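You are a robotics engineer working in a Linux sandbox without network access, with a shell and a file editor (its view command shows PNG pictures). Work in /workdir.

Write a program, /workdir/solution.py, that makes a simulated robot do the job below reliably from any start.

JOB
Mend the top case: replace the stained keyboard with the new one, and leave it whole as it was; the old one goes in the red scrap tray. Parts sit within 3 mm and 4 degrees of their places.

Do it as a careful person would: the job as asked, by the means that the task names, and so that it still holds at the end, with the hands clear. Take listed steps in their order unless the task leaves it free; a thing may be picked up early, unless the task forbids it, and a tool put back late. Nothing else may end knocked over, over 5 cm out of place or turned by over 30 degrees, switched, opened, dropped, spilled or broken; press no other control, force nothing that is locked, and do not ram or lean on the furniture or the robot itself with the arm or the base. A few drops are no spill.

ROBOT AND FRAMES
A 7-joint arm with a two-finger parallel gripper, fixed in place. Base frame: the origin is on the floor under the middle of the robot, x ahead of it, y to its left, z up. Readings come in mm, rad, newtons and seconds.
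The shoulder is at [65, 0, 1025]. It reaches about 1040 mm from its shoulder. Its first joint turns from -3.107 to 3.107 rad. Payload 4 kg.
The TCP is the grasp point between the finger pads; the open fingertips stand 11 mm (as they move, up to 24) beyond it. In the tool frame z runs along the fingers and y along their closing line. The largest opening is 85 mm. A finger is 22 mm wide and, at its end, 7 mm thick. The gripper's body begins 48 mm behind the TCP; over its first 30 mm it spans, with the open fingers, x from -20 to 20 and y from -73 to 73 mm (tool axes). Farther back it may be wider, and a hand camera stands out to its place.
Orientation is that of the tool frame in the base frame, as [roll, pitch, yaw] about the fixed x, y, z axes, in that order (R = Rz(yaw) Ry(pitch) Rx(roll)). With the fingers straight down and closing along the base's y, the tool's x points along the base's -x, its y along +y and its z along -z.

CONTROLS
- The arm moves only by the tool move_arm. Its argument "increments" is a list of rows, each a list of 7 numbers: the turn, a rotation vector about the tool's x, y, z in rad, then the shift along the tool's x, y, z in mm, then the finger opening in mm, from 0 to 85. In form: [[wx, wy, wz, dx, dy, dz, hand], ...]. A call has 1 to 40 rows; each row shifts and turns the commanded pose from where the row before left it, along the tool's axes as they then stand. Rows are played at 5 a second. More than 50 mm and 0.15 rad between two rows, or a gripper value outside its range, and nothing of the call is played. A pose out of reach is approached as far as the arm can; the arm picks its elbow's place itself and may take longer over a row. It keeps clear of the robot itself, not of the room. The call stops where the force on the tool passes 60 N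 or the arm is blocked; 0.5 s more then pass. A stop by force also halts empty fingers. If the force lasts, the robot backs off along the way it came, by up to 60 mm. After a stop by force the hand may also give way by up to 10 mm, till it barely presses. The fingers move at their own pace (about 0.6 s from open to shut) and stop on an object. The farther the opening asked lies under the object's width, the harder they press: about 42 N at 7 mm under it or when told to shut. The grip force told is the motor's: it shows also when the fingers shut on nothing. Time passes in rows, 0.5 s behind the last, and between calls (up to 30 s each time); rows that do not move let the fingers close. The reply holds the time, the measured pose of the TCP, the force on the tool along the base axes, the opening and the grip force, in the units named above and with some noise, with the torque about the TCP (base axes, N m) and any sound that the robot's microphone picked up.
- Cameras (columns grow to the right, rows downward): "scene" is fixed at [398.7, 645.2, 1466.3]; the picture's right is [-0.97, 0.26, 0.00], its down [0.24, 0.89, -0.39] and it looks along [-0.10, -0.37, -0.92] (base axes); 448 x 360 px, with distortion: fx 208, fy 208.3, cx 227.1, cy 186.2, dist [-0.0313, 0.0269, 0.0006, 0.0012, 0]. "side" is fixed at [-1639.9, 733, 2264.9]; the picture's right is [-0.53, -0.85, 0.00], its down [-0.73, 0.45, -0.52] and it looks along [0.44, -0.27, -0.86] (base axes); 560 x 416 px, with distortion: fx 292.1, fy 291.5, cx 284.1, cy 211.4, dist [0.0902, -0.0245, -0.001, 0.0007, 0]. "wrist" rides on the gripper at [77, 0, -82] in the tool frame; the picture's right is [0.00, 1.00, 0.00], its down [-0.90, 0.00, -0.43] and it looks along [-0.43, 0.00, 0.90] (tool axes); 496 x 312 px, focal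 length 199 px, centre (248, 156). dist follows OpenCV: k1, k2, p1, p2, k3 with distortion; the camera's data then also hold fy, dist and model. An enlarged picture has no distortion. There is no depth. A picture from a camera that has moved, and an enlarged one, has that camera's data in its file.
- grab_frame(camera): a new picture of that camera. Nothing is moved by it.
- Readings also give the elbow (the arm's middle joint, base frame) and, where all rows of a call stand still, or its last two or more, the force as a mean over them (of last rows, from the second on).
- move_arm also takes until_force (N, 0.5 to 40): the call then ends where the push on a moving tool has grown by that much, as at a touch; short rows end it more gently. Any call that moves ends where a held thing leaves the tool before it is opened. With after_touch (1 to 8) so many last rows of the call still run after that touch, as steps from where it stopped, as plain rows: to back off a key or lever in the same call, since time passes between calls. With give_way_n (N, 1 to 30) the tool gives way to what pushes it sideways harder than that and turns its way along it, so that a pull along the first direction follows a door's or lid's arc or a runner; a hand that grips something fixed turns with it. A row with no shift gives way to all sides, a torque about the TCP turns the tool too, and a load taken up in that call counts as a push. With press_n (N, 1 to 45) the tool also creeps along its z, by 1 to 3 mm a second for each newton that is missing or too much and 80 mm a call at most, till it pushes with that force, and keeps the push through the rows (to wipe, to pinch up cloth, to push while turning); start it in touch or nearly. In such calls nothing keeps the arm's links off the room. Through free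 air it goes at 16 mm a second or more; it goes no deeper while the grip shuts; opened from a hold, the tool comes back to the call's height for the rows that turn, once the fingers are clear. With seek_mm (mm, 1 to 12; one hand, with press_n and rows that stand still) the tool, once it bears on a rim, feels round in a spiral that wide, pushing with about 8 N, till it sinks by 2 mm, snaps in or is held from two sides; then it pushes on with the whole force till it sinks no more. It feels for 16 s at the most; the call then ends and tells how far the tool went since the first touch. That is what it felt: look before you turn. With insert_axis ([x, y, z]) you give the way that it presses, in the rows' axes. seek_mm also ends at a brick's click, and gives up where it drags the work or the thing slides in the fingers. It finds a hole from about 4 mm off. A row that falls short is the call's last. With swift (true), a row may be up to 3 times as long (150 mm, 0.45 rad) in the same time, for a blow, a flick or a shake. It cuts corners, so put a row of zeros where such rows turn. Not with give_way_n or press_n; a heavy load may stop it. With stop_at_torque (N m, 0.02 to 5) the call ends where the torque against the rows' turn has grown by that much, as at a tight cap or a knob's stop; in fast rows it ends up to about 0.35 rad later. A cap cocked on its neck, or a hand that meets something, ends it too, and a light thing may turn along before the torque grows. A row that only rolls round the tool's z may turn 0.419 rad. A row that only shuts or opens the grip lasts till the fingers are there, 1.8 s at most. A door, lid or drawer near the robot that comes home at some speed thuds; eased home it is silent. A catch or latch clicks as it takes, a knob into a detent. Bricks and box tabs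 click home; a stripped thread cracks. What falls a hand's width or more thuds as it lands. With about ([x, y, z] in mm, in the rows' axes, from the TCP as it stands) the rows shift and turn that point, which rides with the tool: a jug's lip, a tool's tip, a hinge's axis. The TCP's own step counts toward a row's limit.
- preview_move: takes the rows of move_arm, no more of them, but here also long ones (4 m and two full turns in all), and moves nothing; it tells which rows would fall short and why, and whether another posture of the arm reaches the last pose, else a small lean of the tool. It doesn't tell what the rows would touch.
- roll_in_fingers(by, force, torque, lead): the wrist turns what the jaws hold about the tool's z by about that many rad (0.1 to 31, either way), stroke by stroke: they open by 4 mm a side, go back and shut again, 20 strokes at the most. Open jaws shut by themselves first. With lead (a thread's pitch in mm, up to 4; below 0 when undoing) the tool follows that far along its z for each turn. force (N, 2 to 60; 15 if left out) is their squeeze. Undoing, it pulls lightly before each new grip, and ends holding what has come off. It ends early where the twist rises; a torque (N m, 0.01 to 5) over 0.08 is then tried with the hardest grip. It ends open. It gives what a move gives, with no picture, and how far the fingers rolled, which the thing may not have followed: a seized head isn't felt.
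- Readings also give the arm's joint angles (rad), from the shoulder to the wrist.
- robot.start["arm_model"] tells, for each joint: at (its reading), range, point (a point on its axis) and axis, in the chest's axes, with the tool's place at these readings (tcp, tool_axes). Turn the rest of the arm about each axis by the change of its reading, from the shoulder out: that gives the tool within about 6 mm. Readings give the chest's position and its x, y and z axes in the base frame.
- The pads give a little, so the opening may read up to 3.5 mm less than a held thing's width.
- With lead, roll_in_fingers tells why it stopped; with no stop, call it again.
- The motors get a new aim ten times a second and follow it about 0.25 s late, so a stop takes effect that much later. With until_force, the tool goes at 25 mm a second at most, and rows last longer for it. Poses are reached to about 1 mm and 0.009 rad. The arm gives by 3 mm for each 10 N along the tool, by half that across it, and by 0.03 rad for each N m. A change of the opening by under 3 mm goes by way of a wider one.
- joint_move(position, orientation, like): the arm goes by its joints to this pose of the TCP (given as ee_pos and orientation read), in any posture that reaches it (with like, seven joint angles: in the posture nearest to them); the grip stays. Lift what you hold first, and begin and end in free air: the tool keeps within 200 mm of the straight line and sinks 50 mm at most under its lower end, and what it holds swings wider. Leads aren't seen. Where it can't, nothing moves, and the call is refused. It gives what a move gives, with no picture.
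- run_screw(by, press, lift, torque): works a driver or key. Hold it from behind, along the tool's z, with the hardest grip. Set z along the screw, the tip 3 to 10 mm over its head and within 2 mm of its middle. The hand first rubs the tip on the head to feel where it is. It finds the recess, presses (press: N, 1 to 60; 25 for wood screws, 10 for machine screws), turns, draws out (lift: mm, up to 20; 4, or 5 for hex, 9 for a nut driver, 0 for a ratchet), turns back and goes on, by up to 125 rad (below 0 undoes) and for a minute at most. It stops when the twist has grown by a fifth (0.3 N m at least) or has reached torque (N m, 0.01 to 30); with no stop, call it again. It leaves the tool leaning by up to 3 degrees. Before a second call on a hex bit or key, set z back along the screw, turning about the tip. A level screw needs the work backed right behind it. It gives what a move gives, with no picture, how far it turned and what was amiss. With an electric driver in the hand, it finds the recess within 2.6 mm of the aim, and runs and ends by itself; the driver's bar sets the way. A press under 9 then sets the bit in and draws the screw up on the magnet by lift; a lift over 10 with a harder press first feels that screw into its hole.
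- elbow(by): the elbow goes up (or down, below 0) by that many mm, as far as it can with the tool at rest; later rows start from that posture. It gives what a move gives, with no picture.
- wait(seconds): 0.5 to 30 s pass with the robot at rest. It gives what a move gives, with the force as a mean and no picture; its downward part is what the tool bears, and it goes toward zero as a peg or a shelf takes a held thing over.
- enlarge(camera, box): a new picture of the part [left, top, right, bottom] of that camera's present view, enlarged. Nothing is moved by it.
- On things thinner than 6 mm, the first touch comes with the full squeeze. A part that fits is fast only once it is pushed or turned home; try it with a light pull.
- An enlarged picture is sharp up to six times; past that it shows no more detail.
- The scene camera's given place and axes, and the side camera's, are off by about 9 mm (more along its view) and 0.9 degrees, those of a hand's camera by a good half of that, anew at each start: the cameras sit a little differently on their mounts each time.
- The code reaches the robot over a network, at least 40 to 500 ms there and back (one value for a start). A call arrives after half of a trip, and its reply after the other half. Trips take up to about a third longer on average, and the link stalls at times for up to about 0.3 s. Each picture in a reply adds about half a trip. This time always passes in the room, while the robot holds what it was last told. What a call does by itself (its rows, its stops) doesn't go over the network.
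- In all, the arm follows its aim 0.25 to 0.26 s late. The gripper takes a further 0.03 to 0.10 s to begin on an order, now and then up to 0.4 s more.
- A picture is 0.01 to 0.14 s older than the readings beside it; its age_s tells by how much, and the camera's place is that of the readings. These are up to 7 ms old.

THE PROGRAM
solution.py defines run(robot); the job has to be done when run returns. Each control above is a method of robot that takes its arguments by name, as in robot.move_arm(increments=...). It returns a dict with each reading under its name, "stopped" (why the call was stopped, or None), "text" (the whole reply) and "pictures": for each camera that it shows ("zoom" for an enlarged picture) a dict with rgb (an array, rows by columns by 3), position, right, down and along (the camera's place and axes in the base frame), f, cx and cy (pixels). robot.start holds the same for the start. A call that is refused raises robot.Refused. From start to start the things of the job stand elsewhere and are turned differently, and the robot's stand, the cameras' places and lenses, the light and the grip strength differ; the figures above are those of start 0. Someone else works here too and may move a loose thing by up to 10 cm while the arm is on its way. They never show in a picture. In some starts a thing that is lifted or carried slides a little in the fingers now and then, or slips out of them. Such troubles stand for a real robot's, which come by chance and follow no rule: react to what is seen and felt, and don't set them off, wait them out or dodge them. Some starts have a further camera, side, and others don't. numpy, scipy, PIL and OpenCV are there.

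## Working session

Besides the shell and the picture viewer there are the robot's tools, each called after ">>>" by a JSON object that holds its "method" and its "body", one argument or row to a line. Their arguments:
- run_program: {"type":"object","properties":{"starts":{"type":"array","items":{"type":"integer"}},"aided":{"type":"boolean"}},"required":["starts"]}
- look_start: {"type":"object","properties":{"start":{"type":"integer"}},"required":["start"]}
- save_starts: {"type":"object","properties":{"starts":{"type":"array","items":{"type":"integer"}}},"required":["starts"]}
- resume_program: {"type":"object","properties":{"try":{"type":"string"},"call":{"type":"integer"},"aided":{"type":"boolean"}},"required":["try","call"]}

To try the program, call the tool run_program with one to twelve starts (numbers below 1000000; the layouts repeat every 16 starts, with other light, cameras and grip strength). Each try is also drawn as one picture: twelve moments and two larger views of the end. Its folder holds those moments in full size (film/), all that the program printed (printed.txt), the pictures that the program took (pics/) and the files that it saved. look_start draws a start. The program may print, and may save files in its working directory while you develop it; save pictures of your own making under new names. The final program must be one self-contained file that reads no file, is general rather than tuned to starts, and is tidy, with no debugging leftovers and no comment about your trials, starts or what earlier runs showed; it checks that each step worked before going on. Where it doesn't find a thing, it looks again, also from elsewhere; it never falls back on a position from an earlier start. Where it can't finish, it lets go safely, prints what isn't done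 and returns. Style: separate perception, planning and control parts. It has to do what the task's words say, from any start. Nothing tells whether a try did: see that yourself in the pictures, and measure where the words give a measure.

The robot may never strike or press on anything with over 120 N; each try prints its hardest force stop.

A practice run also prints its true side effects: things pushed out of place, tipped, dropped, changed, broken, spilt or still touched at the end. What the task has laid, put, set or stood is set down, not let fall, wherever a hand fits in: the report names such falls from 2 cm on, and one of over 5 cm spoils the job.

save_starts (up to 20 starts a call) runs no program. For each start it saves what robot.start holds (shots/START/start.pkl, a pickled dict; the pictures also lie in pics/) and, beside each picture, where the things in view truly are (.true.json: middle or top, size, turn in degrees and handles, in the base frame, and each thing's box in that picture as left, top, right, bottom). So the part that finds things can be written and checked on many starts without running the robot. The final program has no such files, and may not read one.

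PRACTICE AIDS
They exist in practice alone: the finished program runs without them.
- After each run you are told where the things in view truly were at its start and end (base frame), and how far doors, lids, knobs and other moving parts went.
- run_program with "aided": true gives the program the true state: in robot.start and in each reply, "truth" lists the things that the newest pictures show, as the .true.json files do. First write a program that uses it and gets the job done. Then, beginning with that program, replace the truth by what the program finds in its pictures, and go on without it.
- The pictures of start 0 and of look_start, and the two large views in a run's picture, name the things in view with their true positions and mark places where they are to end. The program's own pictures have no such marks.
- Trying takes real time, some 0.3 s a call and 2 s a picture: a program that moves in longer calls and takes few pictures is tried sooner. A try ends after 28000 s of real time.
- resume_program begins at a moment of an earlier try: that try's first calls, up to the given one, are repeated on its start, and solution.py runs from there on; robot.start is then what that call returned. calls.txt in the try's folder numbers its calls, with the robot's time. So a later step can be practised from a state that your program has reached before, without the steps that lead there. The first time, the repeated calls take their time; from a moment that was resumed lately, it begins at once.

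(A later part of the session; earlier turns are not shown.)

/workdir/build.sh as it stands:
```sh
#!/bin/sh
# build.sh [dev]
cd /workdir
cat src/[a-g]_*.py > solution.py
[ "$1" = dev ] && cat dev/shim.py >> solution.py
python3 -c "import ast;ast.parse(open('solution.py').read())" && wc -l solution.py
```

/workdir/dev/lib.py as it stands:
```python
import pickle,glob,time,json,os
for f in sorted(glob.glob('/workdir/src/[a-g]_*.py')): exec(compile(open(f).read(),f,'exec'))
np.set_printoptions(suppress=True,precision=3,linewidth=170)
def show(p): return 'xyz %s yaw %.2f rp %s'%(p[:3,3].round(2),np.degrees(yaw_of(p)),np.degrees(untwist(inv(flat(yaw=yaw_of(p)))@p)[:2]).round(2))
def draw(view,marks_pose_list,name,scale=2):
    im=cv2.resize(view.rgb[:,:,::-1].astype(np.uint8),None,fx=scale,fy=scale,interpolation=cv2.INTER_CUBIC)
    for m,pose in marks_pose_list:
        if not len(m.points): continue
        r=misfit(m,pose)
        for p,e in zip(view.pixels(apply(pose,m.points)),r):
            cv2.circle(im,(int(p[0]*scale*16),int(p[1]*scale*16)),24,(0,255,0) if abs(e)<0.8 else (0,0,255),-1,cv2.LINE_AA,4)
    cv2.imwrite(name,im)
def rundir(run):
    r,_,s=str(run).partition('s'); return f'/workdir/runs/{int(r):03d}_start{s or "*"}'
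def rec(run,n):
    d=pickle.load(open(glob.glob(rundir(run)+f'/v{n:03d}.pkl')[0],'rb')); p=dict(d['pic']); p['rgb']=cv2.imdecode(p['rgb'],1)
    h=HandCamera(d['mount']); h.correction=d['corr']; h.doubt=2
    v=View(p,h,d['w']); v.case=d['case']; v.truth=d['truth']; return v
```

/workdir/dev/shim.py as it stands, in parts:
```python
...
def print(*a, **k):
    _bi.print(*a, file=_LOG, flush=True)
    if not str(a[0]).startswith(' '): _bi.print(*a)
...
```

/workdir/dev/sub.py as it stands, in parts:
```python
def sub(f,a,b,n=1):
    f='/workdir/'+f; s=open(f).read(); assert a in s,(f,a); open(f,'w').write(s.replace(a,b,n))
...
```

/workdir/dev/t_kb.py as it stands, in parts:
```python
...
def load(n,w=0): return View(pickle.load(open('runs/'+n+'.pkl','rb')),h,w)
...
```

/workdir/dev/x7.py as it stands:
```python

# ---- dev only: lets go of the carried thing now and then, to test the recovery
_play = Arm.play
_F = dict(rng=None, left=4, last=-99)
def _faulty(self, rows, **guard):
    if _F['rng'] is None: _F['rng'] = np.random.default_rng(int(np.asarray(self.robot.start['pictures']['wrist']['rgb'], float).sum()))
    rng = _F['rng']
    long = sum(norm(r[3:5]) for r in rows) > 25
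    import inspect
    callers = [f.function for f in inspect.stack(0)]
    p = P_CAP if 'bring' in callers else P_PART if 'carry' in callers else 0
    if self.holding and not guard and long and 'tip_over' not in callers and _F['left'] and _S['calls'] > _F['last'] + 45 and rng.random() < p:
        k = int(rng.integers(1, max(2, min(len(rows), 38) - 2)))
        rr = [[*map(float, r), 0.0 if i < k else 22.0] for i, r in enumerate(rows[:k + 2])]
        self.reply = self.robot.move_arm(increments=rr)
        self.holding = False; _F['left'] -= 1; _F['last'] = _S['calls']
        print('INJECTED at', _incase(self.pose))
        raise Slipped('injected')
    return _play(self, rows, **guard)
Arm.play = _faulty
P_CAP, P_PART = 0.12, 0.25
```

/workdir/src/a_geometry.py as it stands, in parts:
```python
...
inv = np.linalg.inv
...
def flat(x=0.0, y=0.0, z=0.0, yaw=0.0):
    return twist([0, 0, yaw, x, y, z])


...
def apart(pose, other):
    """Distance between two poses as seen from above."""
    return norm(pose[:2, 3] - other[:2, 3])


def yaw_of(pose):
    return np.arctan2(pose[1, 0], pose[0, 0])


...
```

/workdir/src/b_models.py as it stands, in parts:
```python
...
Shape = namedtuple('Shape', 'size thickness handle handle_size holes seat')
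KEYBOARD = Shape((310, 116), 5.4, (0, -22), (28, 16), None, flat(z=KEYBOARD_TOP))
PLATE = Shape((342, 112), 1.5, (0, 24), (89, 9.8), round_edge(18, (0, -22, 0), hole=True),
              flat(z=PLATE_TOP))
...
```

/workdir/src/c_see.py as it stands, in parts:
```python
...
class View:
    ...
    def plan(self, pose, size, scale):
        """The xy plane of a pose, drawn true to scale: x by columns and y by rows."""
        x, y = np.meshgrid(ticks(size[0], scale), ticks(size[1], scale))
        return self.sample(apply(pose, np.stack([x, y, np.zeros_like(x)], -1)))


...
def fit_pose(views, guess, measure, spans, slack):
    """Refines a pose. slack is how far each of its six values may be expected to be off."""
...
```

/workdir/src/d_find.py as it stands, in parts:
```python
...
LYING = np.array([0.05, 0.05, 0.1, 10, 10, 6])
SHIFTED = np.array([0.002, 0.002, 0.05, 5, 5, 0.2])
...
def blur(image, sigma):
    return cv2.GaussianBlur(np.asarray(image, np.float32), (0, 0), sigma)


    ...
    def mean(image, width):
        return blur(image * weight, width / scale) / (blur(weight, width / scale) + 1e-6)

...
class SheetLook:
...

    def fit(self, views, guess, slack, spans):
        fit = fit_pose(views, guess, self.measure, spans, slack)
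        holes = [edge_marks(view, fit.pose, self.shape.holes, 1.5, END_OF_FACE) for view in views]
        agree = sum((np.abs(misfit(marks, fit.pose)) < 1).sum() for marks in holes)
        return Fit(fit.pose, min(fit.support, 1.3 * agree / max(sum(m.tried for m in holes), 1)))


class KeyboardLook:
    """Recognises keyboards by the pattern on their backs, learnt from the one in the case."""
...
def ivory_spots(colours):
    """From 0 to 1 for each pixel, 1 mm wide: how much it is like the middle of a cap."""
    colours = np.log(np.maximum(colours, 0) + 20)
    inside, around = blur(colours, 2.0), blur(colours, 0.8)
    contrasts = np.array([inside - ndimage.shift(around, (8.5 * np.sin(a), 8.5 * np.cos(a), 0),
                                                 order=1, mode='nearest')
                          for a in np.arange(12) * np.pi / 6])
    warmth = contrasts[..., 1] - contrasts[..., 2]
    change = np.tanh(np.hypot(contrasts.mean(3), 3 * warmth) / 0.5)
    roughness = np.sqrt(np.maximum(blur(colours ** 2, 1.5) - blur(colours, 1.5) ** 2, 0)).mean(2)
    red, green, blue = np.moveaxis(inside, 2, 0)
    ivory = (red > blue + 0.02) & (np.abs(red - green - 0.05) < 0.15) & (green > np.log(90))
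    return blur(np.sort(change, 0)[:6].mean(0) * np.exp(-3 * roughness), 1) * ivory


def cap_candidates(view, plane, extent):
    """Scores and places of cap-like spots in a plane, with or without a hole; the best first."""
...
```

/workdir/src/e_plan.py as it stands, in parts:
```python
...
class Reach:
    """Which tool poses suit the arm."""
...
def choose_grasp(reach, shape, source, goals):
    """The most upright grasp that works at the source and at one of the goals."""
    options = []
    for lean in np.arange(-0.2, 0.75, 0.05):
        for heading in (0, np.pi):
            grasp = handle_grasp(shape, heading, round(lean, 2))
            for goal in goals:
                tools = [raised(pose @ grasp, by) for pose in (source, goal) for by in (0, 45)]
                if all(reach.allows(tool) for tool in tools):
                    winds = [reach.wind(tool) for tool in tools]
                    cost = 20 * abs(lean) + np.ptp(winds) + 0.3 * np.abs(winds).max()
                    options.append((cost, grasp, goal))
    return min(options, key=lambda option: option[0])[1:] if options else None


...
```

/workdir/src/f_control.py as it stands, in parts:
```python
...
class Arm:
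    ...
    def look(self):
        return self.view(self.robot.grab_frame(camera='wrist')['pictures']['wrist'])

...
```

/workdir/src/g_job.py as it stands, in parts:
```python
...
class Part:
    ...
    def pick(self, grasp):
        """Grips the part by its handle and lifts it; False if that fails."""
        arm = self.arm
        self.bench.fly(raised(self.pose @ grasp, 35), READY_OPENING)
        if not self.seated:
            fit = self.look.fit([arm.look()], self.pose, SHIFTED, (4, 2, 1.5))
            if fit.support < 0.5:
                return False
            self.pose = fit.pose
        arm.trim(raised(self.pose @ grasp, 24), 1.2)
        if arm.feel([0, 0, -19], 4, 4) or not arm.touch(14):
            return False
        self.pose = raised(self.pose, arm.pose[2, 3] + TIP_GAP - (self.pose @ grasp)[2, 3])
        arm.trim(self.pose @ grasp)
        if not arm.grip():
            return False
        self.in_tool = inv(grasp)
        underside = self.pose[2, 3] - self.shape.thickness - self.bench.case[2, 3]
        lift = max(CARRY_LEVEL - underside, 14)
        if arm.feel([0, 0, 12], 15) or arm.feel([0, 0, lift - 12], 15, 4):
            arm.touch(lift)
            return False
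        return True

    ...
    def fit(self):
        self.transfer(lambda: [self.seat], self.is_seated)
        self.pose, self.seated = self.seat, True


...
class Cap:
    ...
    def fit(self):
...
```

```bash
cd /workdir; grep -h "gauge.*keyboard" runs/0{17,20,21}_start*/log.txt | sed 's/.*sup \([0-9.]*\).*/\1/' | sort | uniq -c; grep -h -B1 "located.*keyboard" runs/0{17,20,21}_start*/log.txt | grep recognise | awk '{print $3}' | sort | uniq -c; cat > dev/t_pre2.py <<'EOF'
exec(open('/workdir/dev/lib.py').read())
run='21s47'
n=[int(l.split()[0][1:]) for l in open(rundir(run)+'/log.txt') if 'recognise 1.00' in l][0]
for k in range(38,48):
    v=rec(run,k); e=(inv(v.case)@v.pose)[:3,3]
    if abs(e[0])<15 and abs(e[1])<80 and 200<e[2]<260: break
print(k,e); look=KeyboardLook(v,v.case@KEYBOARD.seat)
for k in (71,73,74):
  v=rec(run,k); true=v.case@flat(-327.1,167,-4.6,np.radians(-90.07))
  for dy in (-19,0,19):
    print(k,dy,' '.join('%.2f'%look.fit([v],true@flat(dx,dy),SHIFTED if k!=73 else LYING,(4,2,1.5)).support for dx in np.arange(-10,11)*9.5))
EOF
python3 dev/t_pre2.py
cat > dev/t_reach.py <<'EOF'
exec(open('/workdir/dev/lib.py').read())
for s in range(16):
    st=pickle.load(open(f'shots/{s}/start.pkl','rb')); reach=Reach(st); T={}
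    for f in glob.glob(f'shots/{s}/pics/*.true.json'):
        d=json.load(open(f)); d=d if isinstance(d,list) else d.get('things',d)
        for t in d: T.setdefault(t['name'],t)
    if s==0: print(T['new keyboard'])
    def pose(t,z):
        c=t.get('centre') or t.get('middle') or t.get('top'); return flat(c[0],c[1],z,np.radians(t.get('yaw',t.get('turn',0))))
    case=pose(T['backing plate'],750); out=[]
    for name,z in (('new keyboard',745.4),('red scrap tray',749.4)):
        p=pose(T[name],z)
        if 'tray' in name:
            if abs(np.sin(yaw_of(p)-yaw_of(case)))<0.7: p=p@flat(yaw=np.pi/2)
        leans=[]
        for a in np.arange(8)*np.pi/4:
          for turn in (-0.3,0,0.3):
            q=flat(100*np.cos(a),100*np.sin(a))@p@flat(yaw=turn)
            c=choose_grasp(reach,KEYBOARD,q,[case@KEYBOARD.seat]) if 'new' in name else choose_grasp(reach,KEYBOARD,case@KEYBOARD.seat,[q,q@flat(yaw=np.pi)])
            leans.append(9 if c is None else np.arccos(-c[0][2,2]))
        out.append((name[:3],round(max(l for l in leans if l<9),2),sum(l==9 for l in leans)))
    print(s,out)
EOF
python3 dev/t_reach.py
```

```text
    206 1.00
     99 1.00
43 [ -0.426   0.159 238.247]
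71 -19 0.10 0.15 0.13 0.12 0.11 0.09 0.12 0.00 0.17 0.00 0.14 0.00 0.12 0.00 0.00 0.00 0.00 0.00 0.00 0.00 0.08
71 0 0.70 0.20 0.71 0.00 0.66 0.00 0.76 0.00 0.90 0.11 1.00 0.00 0.94 0.00 0.67 0.10 0.56 0.08 0.50 0.26 0.39
71 19 0.17 0.00 0.15 0.16 0.15 0.17 0.12 0.17 0.10 0.20 0.11 0.19 0.11 0.15 0.12 0.09 0.11 0.09 0.10 0.08 0.09
73 -19 0.06 0.10 0.07 0.09 0.11 0.09 0.09 0.04 0.13 0.06 0.18 0.00 0.16 0.06 0.09 0.04 0.07 0.06 0.07 0.08 0.07
73 0 0.35 0.18 0.42 0.07 0.45 0.10 0.51 0.17 0.78 0.21 1.00 0.24 0.80 0.16 0.50 0.11 0.42 0.09 0.41 0.18 0.34
73 19 0.11 0.08 0.14 0.06 0.15 0.05 0.13 0.06 0.20 0.09 0.20 0.08 0.15 0.11 0.13 0.08 0.15 0.08 0.14 0.08 0.11
74 -19 0.00 0.08 0.06 0.00 0.09 0.00 0.00 0.00 0.10 0.00 0.20 0.06 0.28 0.12 0.00 0.00 0.00 0.00 0.00 0.25 0.00
74 0 0.30 0.17 0.28 0.00 0.25 0.00 0.29 0.08 0.57 0.17 1.00 0.26 0.61 0.00 0.25 0.00 0.13 0.00 0.00 0.21 0.00
74 19 0.06 0.08 0.09 0.08 0.00 0.07 0.07 0.11 0.14 0.11 0.19 0.00 0.07 0.11 0.10 0.00 0.19 0.00 0.21 0.00 0.00
{'name': 'new keyboard', 'centre': [211.0, 672.0, 751.0], 'size': [310.0, 116.0, 21.0], 'yaw': 46.0, 'tilt': 0, 'foot_top_z': [740.0, 761.0], 'box': [307, 143, 410, 229]}
0 [('new', np.float64(0.25), np.int64(0)), ('red', np.float64(0.1), np.int64(0))]
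1 [('new', np.float64(0.6), np.int64(2)), ('red', np.float64(0.0), np.int64(0))]
2 [('new', np.float64(0.35), np.int64(0)), ('red', np.float64(0.0), np.int64(0))]
3 [('new', np.float64(0.0), np.int64(0)), ('red', np.float64(0.0), np.int64(0))]
4 [('new', np.float64(0.3), np.int64(0)), ('red', np.float64(0.0), np.int64(0))]
5 [('new', np.float64(0.0), np.int64(0)), ('red', np.float64(0.0), np.int64(0))]
6 [('new', np.float64(0.2), np.int64(0)), ('red', np.float64(0.1), np.int64(0))]
7 [('new', np.float64(0.45), np.int64(0)), ('red', np.float64(0.1), np.int64(0))]
8 [('new', np.float64(0.15), np.int64(0)), ('red', np.float64(0.1), np.int64(0))]
9 [('new', np.float64(0.0), np.int64(0)), ('red', np.float64(0.0), np.int64(0))]
10 [('new', np.float64(0.05), np.int64(0)), ('red', np.float64(0.0), np.int64(0))]
11 [('new', np.float64(0.0), np.int64(0)), ('red', np.float64(0.05), np.int64(0))]
12 [('new', np.float64(0.4), np.int64(0)), ('red', np.float64(0.0), np.int64(0))]
13 [('new', np.float64(0.5), np.int64(0)), ('red', np.float64(0.1), np.int64(0))]
14 [('new', np.float64(0.0), np.int64(0)), ('red', np.float64(0.0), np.int64(0))]
15 [('new', np.float64(0.65), np.int64(9)), ('red', np.float64(0.0), np.int64(0))]
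```

```bash
cd /workdir; python3 - <<'EOF'
import sys; sys.path.insert(0, 'dev')
from sub import *
sub('src/d_find.py','''    def fit(self, views, guess, slack, spans):
        return fit_pose(views, guess, self.measure, spans, slack)
''','''    def fit(self, views, guess, slack, spans):
        """The pattern nearly repeats along a row, so a partial fit is tried some keys off too."""
        fits = [fit_pose(views, guess, self.measure, spans, slack)]
        if 0.3 < fits[0].support < 0.98:
            shifted = [fits[0].pose @ flat(keys * KEY_PITCH) for keys in range(-6, 7) if keys]
            fits += [fit_pose(views, pose, self.measure, spans, slack) for pose in shifted]
        return max(fits, key=lambda fit: fit.support)
''')
sub('src/b_models.py','''PLATE = Shape(''','''KEY_PITCH = 19.0
PLATE = Shape(''')
sub('src/g_job.py','''            if fit.support < 0.5:
                return False
            self.pose = fit.pose
''','''            if fit.support < 0.5 or apart(fit.pose, self.pose) > 10:
                return False
            self.pose = fit.pose
''')
sub('src/d_find.py','''    return blur(np.sort(change, 0)[:6].mean(0) * np.exp(-3 * roughness), 1) * ivory
''','''    glaring = blur(colours.min(2), 1) > np.log(255)
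    return blur(np.sort(change, 0)[:6].mean(0) * np.exp(-3 * roughness), 1) * (ivory | glaring)
''')
sub('src/e_plan.py','np.arange(-0.2, 0.75, 0.05)','np.arange(-0.2, 1.05, 0.05)')
EOF
python3 dev/t_reach.py | grep -E "^(1|15) "; time python3 dev/t_pre2.py | head -4; cat > /tmp/t.py <<'EOF'
exec(open('/workdir/dev/lib.py').read())
v=rec('21s47',55)
for x in (-146.4,-108,107.4,145.5):
    p=v.case@flat(x,-82,14.2); print(v.plan(p,(4,4),1)[0].mean((0,1)).round(),[(round(s,2),apart(q,p).round(1)) for s,q in cap_candidates(v,p,(36,36))])
for s,q in cap_candidates(v,v.case@flat(0,-80,14.2),(400,200))[:10]: print(round(s,2),(inv(v.case)@q)[:2,3].round())
EOF
python3 /tmp/t.py; cat dev/capset.py dev/t_cap6.py
```

```text
1 [('new', np.float64(0.75), np.int64(1)), ('red', np.float64(0.0), np.int64(0))]
15 [('new', np.float64(0.9), np.int64(5)), ('red', np.float64(0.0), np.int64(0))]
43 [ -0.426   0.159 238.247]
71 -19 0.10 0.15 0.13 0.12 0.11 0.09 0.12 0.00 0.17 0.00 0.14 0.00 0.12 0.00 0.00 0.00 0.00 0.00 0.00 0.00 0.08
71 0 1.00 0.20 1.00 0.00 1.00 0.00 1.00 0.00 1.00 0.11 1.00 0.00 1.00 0.00 1.00 0.10 1.00 0.08 1.00 0.26 1.00
71 19 0.17 0.00 0.15 0.16 0.15 0.17 0.12 0.17 0.10 0.20 0.11 0.19 0.11 0.15 0.12 0.09 0.11 0.09 0.10 0.08 0.09
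[255. 255. 255.] [(np.float32(0.78), np.float64(0.0))]
[255. 255. 255.] [(np.float32(0.74), np.float64(1.0)), (np.float32(0.32), np.float64(10.2)), (np.float32(0.17), np.float64(14.9))]
[210. 208. 181.] [(np.float32(0.81), np.float64(1.4))]
[197. 194. 168.] [(np.float32(0.77), np.float64(1.4))]
0.81 [106. -81.]
0.79 [-147.  -82.]
0.77 [ -24. -101.]
0.77 [144. -81.]
0.74 [-109.  -82.]
0.52 [ 178. -155.]
0.44 [-35. -83.]
0.39 [-176. -153.]
0.39 [-16. -83.]
0.35 [ 182. -138.]
# builds a list of enlarged views with a true cap near the middle
exec(open('/workdir/dev/lib.py').read())
items=[]
for d in sorted(glob.glob('/workdir/runs/01[5-9]_start*')+glob.glob('/workdir/runs/0[2-9]*_start*')):
    r=os.path.basename(d); run=f'{int(r[:3])}s{r.split("start")[1]}'
    for f in sorted(glob.glob(d+'/v*.pkl')):
        n=int(os.path.basename(f)[1:4])
        try: v=rec(run,n)
        except Exception as e: continue
        if v.focal[0]<600 or v.case is None or n<19 or not v.truth: continue
        best=None
        for t in v.truth:
            if t['name']!='retaining cap' or 'centre' not in t: continue
            p=np.array(t['centre'],float); px=v.pixels(p)
            e=norm(px-[248,156])
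            if e<130 and (best is None or e<best[0]): best=(e,t)
        items.append((run,n,best and best[1]))
pickle.dump(items,open('/tmp/capset.pkl','wb'))
print(len(items),sum(i[2] is not None for i in items)); print([i for i in items if i[2]][0])
from collections import Counter
print(Counter((i[0],i[2] and round(i[2]['tilt']/90)) for i in items))
exec(open('/workdir/dev/lib.py').read())
import re
for run in ('18s15','18s3'):
    L=[m for m in (re.match(r'\s+v(\d+) identify ([\d.]+) (\D+?) \[(.*?)\] y(\S+).*?(?:xy \[(.*?)\].*)?$',l) for l in open(glob.glob(rundir(run))[0]+'/log.txt')) if m]
    out=[]
    for a,m in zip(L,L[1:]):
        n=int(m[1])
        if n!=int(a[1])+2 or n>260: continue
        p=np.array(m[4].split(),float); true=bool(m[6]) and norm(np.array(m[6].split(),float))<2.5
        vs=[rec(run,n-1),rec(run,n)]; P=vs[0].case@flat(*p,np.radians(float(m[5])))
        for k in range(n-2,n-14,-1):
            v=rec(run,k)
            if v.focal[0]>600 and v.opening<5 and norm(v.pixels(P[:3,3])-[248,156])<70: vs.insert(0,v); break
        fs=[fit_cap([v],P,m[3]) for v in vs]
        out.append((np.mean([f.support for f in fs]),true,n,m[3],p.round(1),np.round([f.support for f in fs],2),round(max(apart(f.pose,P) for f in fs),1)))
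    for o in sorted(out,key=lambda o:-o[0]):
        if not o[1] or o[0]<0.9: print(run,'%.2f'%o[0],*o[1:])
real	0m56.680s
user	0m55.573s
sys	0m1.106s
```

```bash
cd /workdir; ./build.sh dev; sed -i 's/^P_CAP, P_PART = .*/P_CAP, P_PART = 0.2, 0.25/' dev/x7.py; cat dev/x7.py >> solution.py
```

```text
1639 solution.py
```

>>> {"method": "run_program", "body": {
  "starts": [54,55,56,57,58,63],
  "aided": true
}}

```text
start 54: the program ran to its end; ended at 1307 s after 771 calls; force stops 0; side effects: none; picture: runs/022_start54/film.png
truly, at the start (base frame, mm): new keyboard middle [196.0, 669.0, 751.0], turned 59.0 degrees; backing plate middle [484.0, 470.0, 764.0], turned -45.0 degrees; steel bracket middle [376.0, 578.0, 765.0], turned -45.0 degrees; retaining cap middle [337.0, 555.0, 767.0], turned -45.0 degrees; retaining cap middle [569.0, 323.0, 766.0], turned -45.0 degrees; retaining cap middle [631.0, 385.0, 766.0], turned -45.0 degrees; stained keyboard middle [484.0, 470.0, 764.0], turned -45.0 degrees; red scrap tray top [690.0, 200.0, 744.0], turned -44.0 degrees
truly, at the end (base frame, mm): new keyboard middle [485.0, 470.0, 764.0], turned -45.0 degrees; backing plate middle [485.0, 470.0, 764.0], turned -45.0 degrees; steel bracket middle [377.0, 579.0, 765.0], turned -45.0 degrees; retaining cap middle [351.0, 489.0, 758.0], turned -115.0 degrees; retaining cap middle [322.0, 518.0, 758.0], turned 167.0 degrees; stained keyboard middle [690.0, 200.0, 755.0], turned -134.0 degrees; red scrap tray top [690.0, 200.0, 744.0], turned -44.0 degrees; leaflet middle [746.0, 585.0, 873.0], turned -50.0 degrees; address label middle [138.0, 859.0, 815.0], turned -45.0 degrees
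truly, parts that move: brown mailer right inner wall turns from 90 (shut) to 0 (open) degrees: 0 at the start, 0 to 0 on the way, 0 at the end; brown mailer right wall top turns from 90 (shut) to 0 (open) degrees: 0 at the start, 0 to 0 on the way, 0 at the end; brown mailer right outer wall turns from 90 (shut) to 0 (open) degrees: 0 at the start, 0 to 0 on the way, 0 at the end; brown mailer right back ear turns from 90 (shut) to 0 (open) degrees: 0 at the start, 0 to 0 on the way, 0 at the end
INJECTED at [-148.65  -64.35   52.  ] y90.23 rp[179.97  -0.  ]
The far left cap has slipped out of the fingers.
INJECTED at [-120.95   -9.61   57.  ] y98.31 rp[-179.96    0.  ]
The bracket has slipped out of the fingers.
INJECTED at [-149.78  -51.34   51.3 ] y89.88 rp[-179.91   -0.  ]
The near left cap has slipped out of the fingers.
Stopped, because the near left cap did not snap home. Not done: refit the caps, check the result.
END clock 1307.2 calls 771 views 188 cpu 95 max q [1.8  1.27 1.22 2.27 1.11 1.52 2.01] min elbow 1145.8

start 55: the program ran to its end; ended at 1045 s after 658 calls; force stops 0; side effects: none; picture: runs/022_start55/film.png
truly, at the start (base frame, mm): new keyboard middle [300.0, 683.0, 751.0], turned 42.0 degrees; backing plate middle [484.0, 400.0, 764.0], turned -45.0 degrees; steel bracket middle [376.0, 508.0, 765.0], turned -45.0 degrees; retaining cap middle [569.0, 252.0, 766.0], turned -45.0 degrees; retaining cap middle [631.0, 315.0, 766.0], turned -45.0 degrees; stained keyboard middle [484.0, 400.0, 764.0], turned -45.0 degrees; red scrap tray top [698.0, 115.0, 744.0], turned -54.0 degrees; red scrap tray middle [698.0, 115.0, 752.0], turned -54.0 degrees
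truly, at the end (base frame, mm): new keyboard middle [484.0, 398.0, 764.0], turned -45.0 degrees; backing plate middle [485.0, 399.0, 764.0], turned -45.0 degrees; steel bracket middle [376.0, 509.0, 765.0], turned -45.0 degrees; retaining cap middle [337.0, 484.0, 767.0], turned -45.0 degrees; retaining cap middle [400.0, 547.0, 767.0], turned -45.0 degrees; retaining cap middle [569.0, 252.0, 766.0], turned -24.0 degrees; retaining cap middle [631.0, 315.0, 766.0], turned -45.0 degrees; stained keyboard middle [699.0, 116.0, 755.0], turned -144.0 degrees; red scrap tray top [698.0, 115.0, 744.0], turned -54.0 degrees; leaflet middle [712.0, 582.0, 873.0], turned -50.0 degrees; red scrap tray middle [698.0, 115.0, 752.0], turned -54.0 degrees
truly, parts that move: brown mailer right inner wall turns from 90 (shut) to 0 (open) degrees: 0 at the start, 0 to 0 on the way, 0 at the end; brown mailer right wall top turns from 90 (shut) to 0 (open) degrees: 0 at the start, 0 to 0 on the way, 0 at the end; brown mailer right back ear turns from 90 (shut) to 0 (open) degrees: 0 at the start, 0 to 0 on the way, 0 at the end; brown mailer right outer wall turns from 90 (shut) to 0 (open) degrees: 0 at the start, 0 to 0 on the way, 0 at the end
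INJECTED at [   3.13 -190.93   58.74] y-0.03 rp[179.85  -0.  ]
The plate has slipped out of the fingers.
INJECTED at [151.88 -42.28  62.94] y95.77 rp[-179.79   -0.  ]
The stained keyboard has slipped out of the fingers.
INJECTED at [158.96 -47.93  50.84] y90.15 rp[-179.91   -0.  ]
The near right cap has slipped out of the fingers.
The keyboard is replaced.
END clock 1044.7 calls 658 views 193 cpu 138 max q [1.64 1.3  1.13 2.45 0.76 1.5  1.63] min elbow 1137.0

start 56: the program ran to its end; ended at 695 s after 415 calls; force stops 0; side effects: none; picture: runs/022_start56/film.png
truly, at the start (base frame, mm): new keyboard middle [221.0, 648.0, 751.0], turned 56.0 degrees; backing plate middle [484.0, 470.0, 764.0], turned -45.0 degrees; steel bracket middle [376.0, 579.0, 765.0], turned -45.0 degrees; retaining cap middle [337.0, 555.0, 767.0], turned -45.0 degrees; retaining cap middle [399.0, 617.0, 767.0], turned -45.0 degrees; retaining cap middle [569.0, 323.0, 766.0], turned -45.0 degrees; retaining cap middle [631.0, 386.0, 766.0], turned -45.0 degrees; stained keyboard middle [484.0, 470.0, 764.0], turned -45.0 degrees; red scrap tray top [676.0, 215.0, 744.0], turned -46.0 degrees
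truly, at the end (base frame, mm): new keyboard middle [483.0, 470.0, 764.0], turned -45.0 degrees; backing plate middle [484.0, 471.0, 764.0], turned -45.0 degrees; steel bracket middle [376.0, 579.0, 765.0], turned -45.0 degrees; retaining cap middle [337.0, 555.0, 767.0], turned -45.0 degrees; retaining cap middle [399.0, 617.0, 767.0], turned -45.0 degrees; retaining cap middle [569.0, 323.0, 766.0], turned -45.0 degrees; retaining cap middle [631.0, 386.0, 766.0], turned -44.0 degrees; stained keyboard middle [677.0, 216.0, 755.0], turned -136.0 degrees; red scrap tray top [676.0, 215.0, 744.0], turned -46.0 degrees; leaflet middle [626.0, 681.0, 873.0], turned -46.0 degrees; red scrap tray middle [676.0, 215.0, 752.0], turned -46.0 degrees
truly, parts that move: brown mailer right inner wall turns from 90 (shut) to 0 (open) degrees: 0 at the start, 0 to 0 on the way, 0 at the end; brown mailer right wall top turns from 90 (shut) to 0 (open) degrees: 0 at the start, 0 to 0 on the way, 0 at the end
INJECTED at [ 77.48 -56.33  62.42] y139.83 rp[179.91  -0.  ]
The stained keyboard has slipped out of the fingers.
The keyboard is replaced.
END clock 694.5 calls 415 views 88 cpu 37 max q [1.57 1.26 1.17 2.25 0.69 1.48 1.87] min elbow 1151.5

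start 57: the program ran to its end; ended at 974 s after 527 calls; force stops 0; side effects: none; picture: runs/022_start57/film.png
truly, at the start (base frame, mm): new keyboard middle [184.0, 511.0, 751.0], turned 55.0 degrees; backing plate middle [449.0, 364.0, 764.0], turned -45.0 degrees; steel bracket middle [341.0, 472.0, 765.0], turned -45.0 degrees; retaining cap middle [302.0, 449.0, 767.0], turned -45.0 degrees; retaining cap middle [534.0, 217.0, 766.0], turned -45.0 degrees; retaining cap middle [596.0, 280.0, 766.0], turned -45.0 degrees; stained keyboard middle [449.0, 364.0, 764.0], turned -45.0 degrees; red scrap tray top [638.0, 71.0, 744.0], turned -42.0 degrees; red scrap tray middle [638.0, 71.0, 752.0], turned -42.0 degrees
truly, at the end (base frame, mm): new keyboard middle [449.0, 364.0, 764.0], turned -45.0 degrees; backing plate middle [448.0, 365.0, 764.0], turned -45.0 degrees; steel bracket middle [340.0, 473.0, 765.0], turned -45.0 degrees; retaining cap middle [302.0, 449.0, 767.0], turned -46.0 degrees; retaining cap middle [364.0, 511.0, 767.0], turned -50.0 degrees; retaining cap middle [534.0, 217.0, 766.0], turned -45.0 degrees; retaining cap middle [596.0, 280.0, 766.0], turned -3.0 degrees; stained keyboard middle [638.0, 73.0, 755.0], turned -132.0 degrees; red scrap tray top [638.0, 71.0, 744.0], turned -42.0 degrees; leaflet middle [649.0, 521.0, 873.0], turned -49.0 degrees; red scrap tray middle [638.0, 71.0, 752.0], turned -42.0 degrees
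truly, parts that move: brown mailer right inner wall turns from 90 (shut) to 0 (open) degrees: 0 at the start, 0 to 0 on the way, 0 at the end; brown mailer right wall top turns from 90 (shut) to 0 (open) degrees: 0 at the start, 0 to 0 on the way, 0 at the end
INJECTED at [146.66 -76.28  53.92] y89.92 rp[-179.91   -0.  ]
The far right cap has slipped out of the fingers.
INJECTED at [  0.28 -22.27  61.22] y-0.09 rp[-179.79   -0.  ]
The new keyboard has slipped out of the fingers.
INJECTED at [-27.43 -53.52  58.62] y132.49 rp[-179.79   -0.  ]
The bracket has slipped out of the fingers.
INJECTED at [-164.47  -44.34   52.92] y89.92 rp[-179.98    0.  ]
The near left cap has slipped out of the fingers.
The keyboard is replaced.
END clock 973.3 calls 527 views 120 cpu 57 max q [1.45 0.97 1.21 2.5  0.69 1.19 1.6 ] min elbow 1262.8

start 58: the program ran to its end; ended at 878 s after 490 calls; force stops 0; side effects: none; picture: runs/022_start58/film.png
truly, at the start (base frame, mm): new keyboard middle [114.0, 633.0, 751.0], turned 51.0 degrees; backing plate middle [378.0, 435.0, 764.0], turned -45.0 degrees; steel bracket middle [270.0, 543.0, 765.0], turned -45.0 degrees; retaining cap middle [231.0, 520.0, 767.0], turned -45.0 degrees; retaining cap middle [293.0, 582.0, 767.0], turned -45.0 degrees; retaining cap middle [463.0, 288.0, 766.0], turned -45.0 degrees; stained keyboard middle [378.0, 435.0, 764.0], turned -45.0 degrees; red scrap tray top [600.0, 179.0, 744.0], turned -43.0 degrees; address label middle [31.0, 824.0, 815.0], turned -45.0 degrees
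truly, at the end (base frame, mm): new keyboard middle [379.0, 434.0, 764.0], turned -45.0 degrees; backing plate middle [379.0, 435.0, 764.0], turned -45.0 degrees; steel bracket middle [270.0, 542.0, 765.0], turned -45.0 degrees; retaining cap middle [231.0, 520.0, 767.0], turned -45.0 degrees; retaining cap middle [293.0, 582.0, 767.0], turned -22.0 degrees; retaining cap middle [463.0, 288.0, 766.0], turned -45.0 degrees; retaining cap middle [525.0, 350.0, 766.0], turned -45.0 degrees; stained keyboard middle [600.0, 180.0, 755.0], turned -133.0 degrees; red scrap tray top [600.0, 179.0, 744.0], turned -43.0 degrees; leaflet middle [516.0, 671.0, 873.0], turned -34.0 degrees; red scrap tray middle [600.0, 179.0, 752.0], turned -43.0 degrees
truly, parts that move: brown mailer right inner wall turns from 90 (shut) to 0 (open) degrees: 0 at the start, 0 to 0 on the way, 0 at the end; brown mailer right wall top turns from 90 (shut) to 0 (open) degrees: 0 at the start, 0 to 0 on the way, 0 at the end; brown mailer right outer wall turns from 90 (shut) to 0 (open) degrees: 0 at the start, 0 to 0 on the way, 0 at the end; brown mailer right back ear turns from 90 (shut) to 0 (open) degrees: 0 at the start, 0 to 0 on the way, 0 at the end
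INJECTED at [  69.37 -100.62   57.62] y168.01 rp[179.79  -0.  ]
The bracket has slipped out of the fingers.
INJECTED at [-0.71  2.69 58.02] y179.82 rp[179.97  -0.  ]
The plate has slipped out of the fingers.
INJECTED at [ -0.64 -67.95  61.12] y179.99 rp[-179.79    0.  ]
The stained keyboard has slipped out of the fingers.
INJECTED at [-62.86 -57.77  62.72] y33.89 rp[-179.68    0.  ]
The new keyboard has slipped out of the fingers.
The keyboard is replaced.
END clock 877.1 calls 490 views 102 cpu 80 max q [1.88 1.04 1.26 2.48 0.63 1.28 1.68] min elbow 1234.1

start 63: the program ran to its end; ended at 928 s after 586 calls; force stops 0; side effects: none; picture: runs/022_start63/film.png
truly, at the start (base frame, mm): new keyboard middle [205.0, 802.0, 751.0], turned -135.0 degrees; backing plate middle [378.0, 506.0, 764.0], turned -45.0 degrees; steel bracket middle [270.0, 614.0, 765.0], turned -45.0 degrees; retaining cap middle [463.0, 359.0, 766.0], turned -45.0 degrees; retaining cap middle [525.0, 421.0, 766.0], turned -45.0 degrees; stained keyboard middle [378.0, 506.0, 764.0], turned -45.0 degrees; red scrap tray top [580.0, 216.0, 744.0], turned -65.0 degrees; red scrap tray middle [580.0, 216.0, 752.0], turned -65.0 degrees; laptop drive middle [368.0, -269.0, 903.0], turned -38.0 degrees
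truly, at the end (base frame, mm): new keyboard middle [377.0, 506.0, 764.0], turned -45.0 degrees; backing plate middle [379.0, 506.0, 764.0], turned -45.0 degrees; steel bracket middle [270.0, 614.0, 765.0], turned -45.0 degrees; retaining cap middle [231.0, 591.0, 767.0], turned -45.0 degrees; retaining cap middle [293.0, 653.0, 767.0], turned -45.0 degrees; retaining cap middle [463.0, 359.0, 766.0], turned -45.0 degrees; retaining cap middle [525.0, 421.0, 766.0], turned -65.0 degrees; stained keyboard middle [580.0, 218.0, 755.0], turned -154.0 degrees; red scrap tray top [580.0, 216.0, 744.0], turned -65.0 degrees; leaflet middle [554.0, 713.0, 873.0], turned -48.0 degrees; red scrap tray middle [580.0, 216.0, 752.0], turned -65.0 degrees
truly, parts that move: brown mailer right inner wall turns from 90 (shut) to 0 (open) degrees: 0 at the start, 0 to 0 on the way, 0 at the end; brown mailer right wall top turns from 90 (shut) to 0 (open) degrees: 0 at the start, 0 to 0 on the way, 0 at the end; brown mailer right lid wing turns from 90 (shut) to 0 (open) degrees: 0 at the start, 0 to 0 on the way, 0 at the end; brown mailer right back ear turns from 90 (shut) to 0 (open) degrees: 0 at the start, 0 to 0 on the way, 0 at the end; brown mailer right outer wall turns from 90 (shut) to 0 (open) degrees: 0 at the start, 0 to 0 on the way, 0 at the end; brown mailer right front ear turns from 90 (shut) to 0 (open) degrees: -0 at the start, -0 to -0 on the way, -0 at the end
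INJECTED at [  0.09 -67.36  60.4 ] y179.84 rp[179.91   0.  ]
The stained keyboard has slipped out of the fingers.
INJECTED at [157.6  -20.58  51.1 ] y90.28 rp[-179.79    0.  ]
The far right cap has slipped out of the fingers.
INJECTED at [122.41 -82.01  51.6 ] y90.17 rp[179.91   0.  ]
The far right cap has slipped out of the fingers.
The keyboard is replaced.
END clock 928.2 calls 586 views 149 cpu 97 max q [1.7  1.33 1.2  2.28 0.97 1.4  2.06] min elbow 1122.0
```

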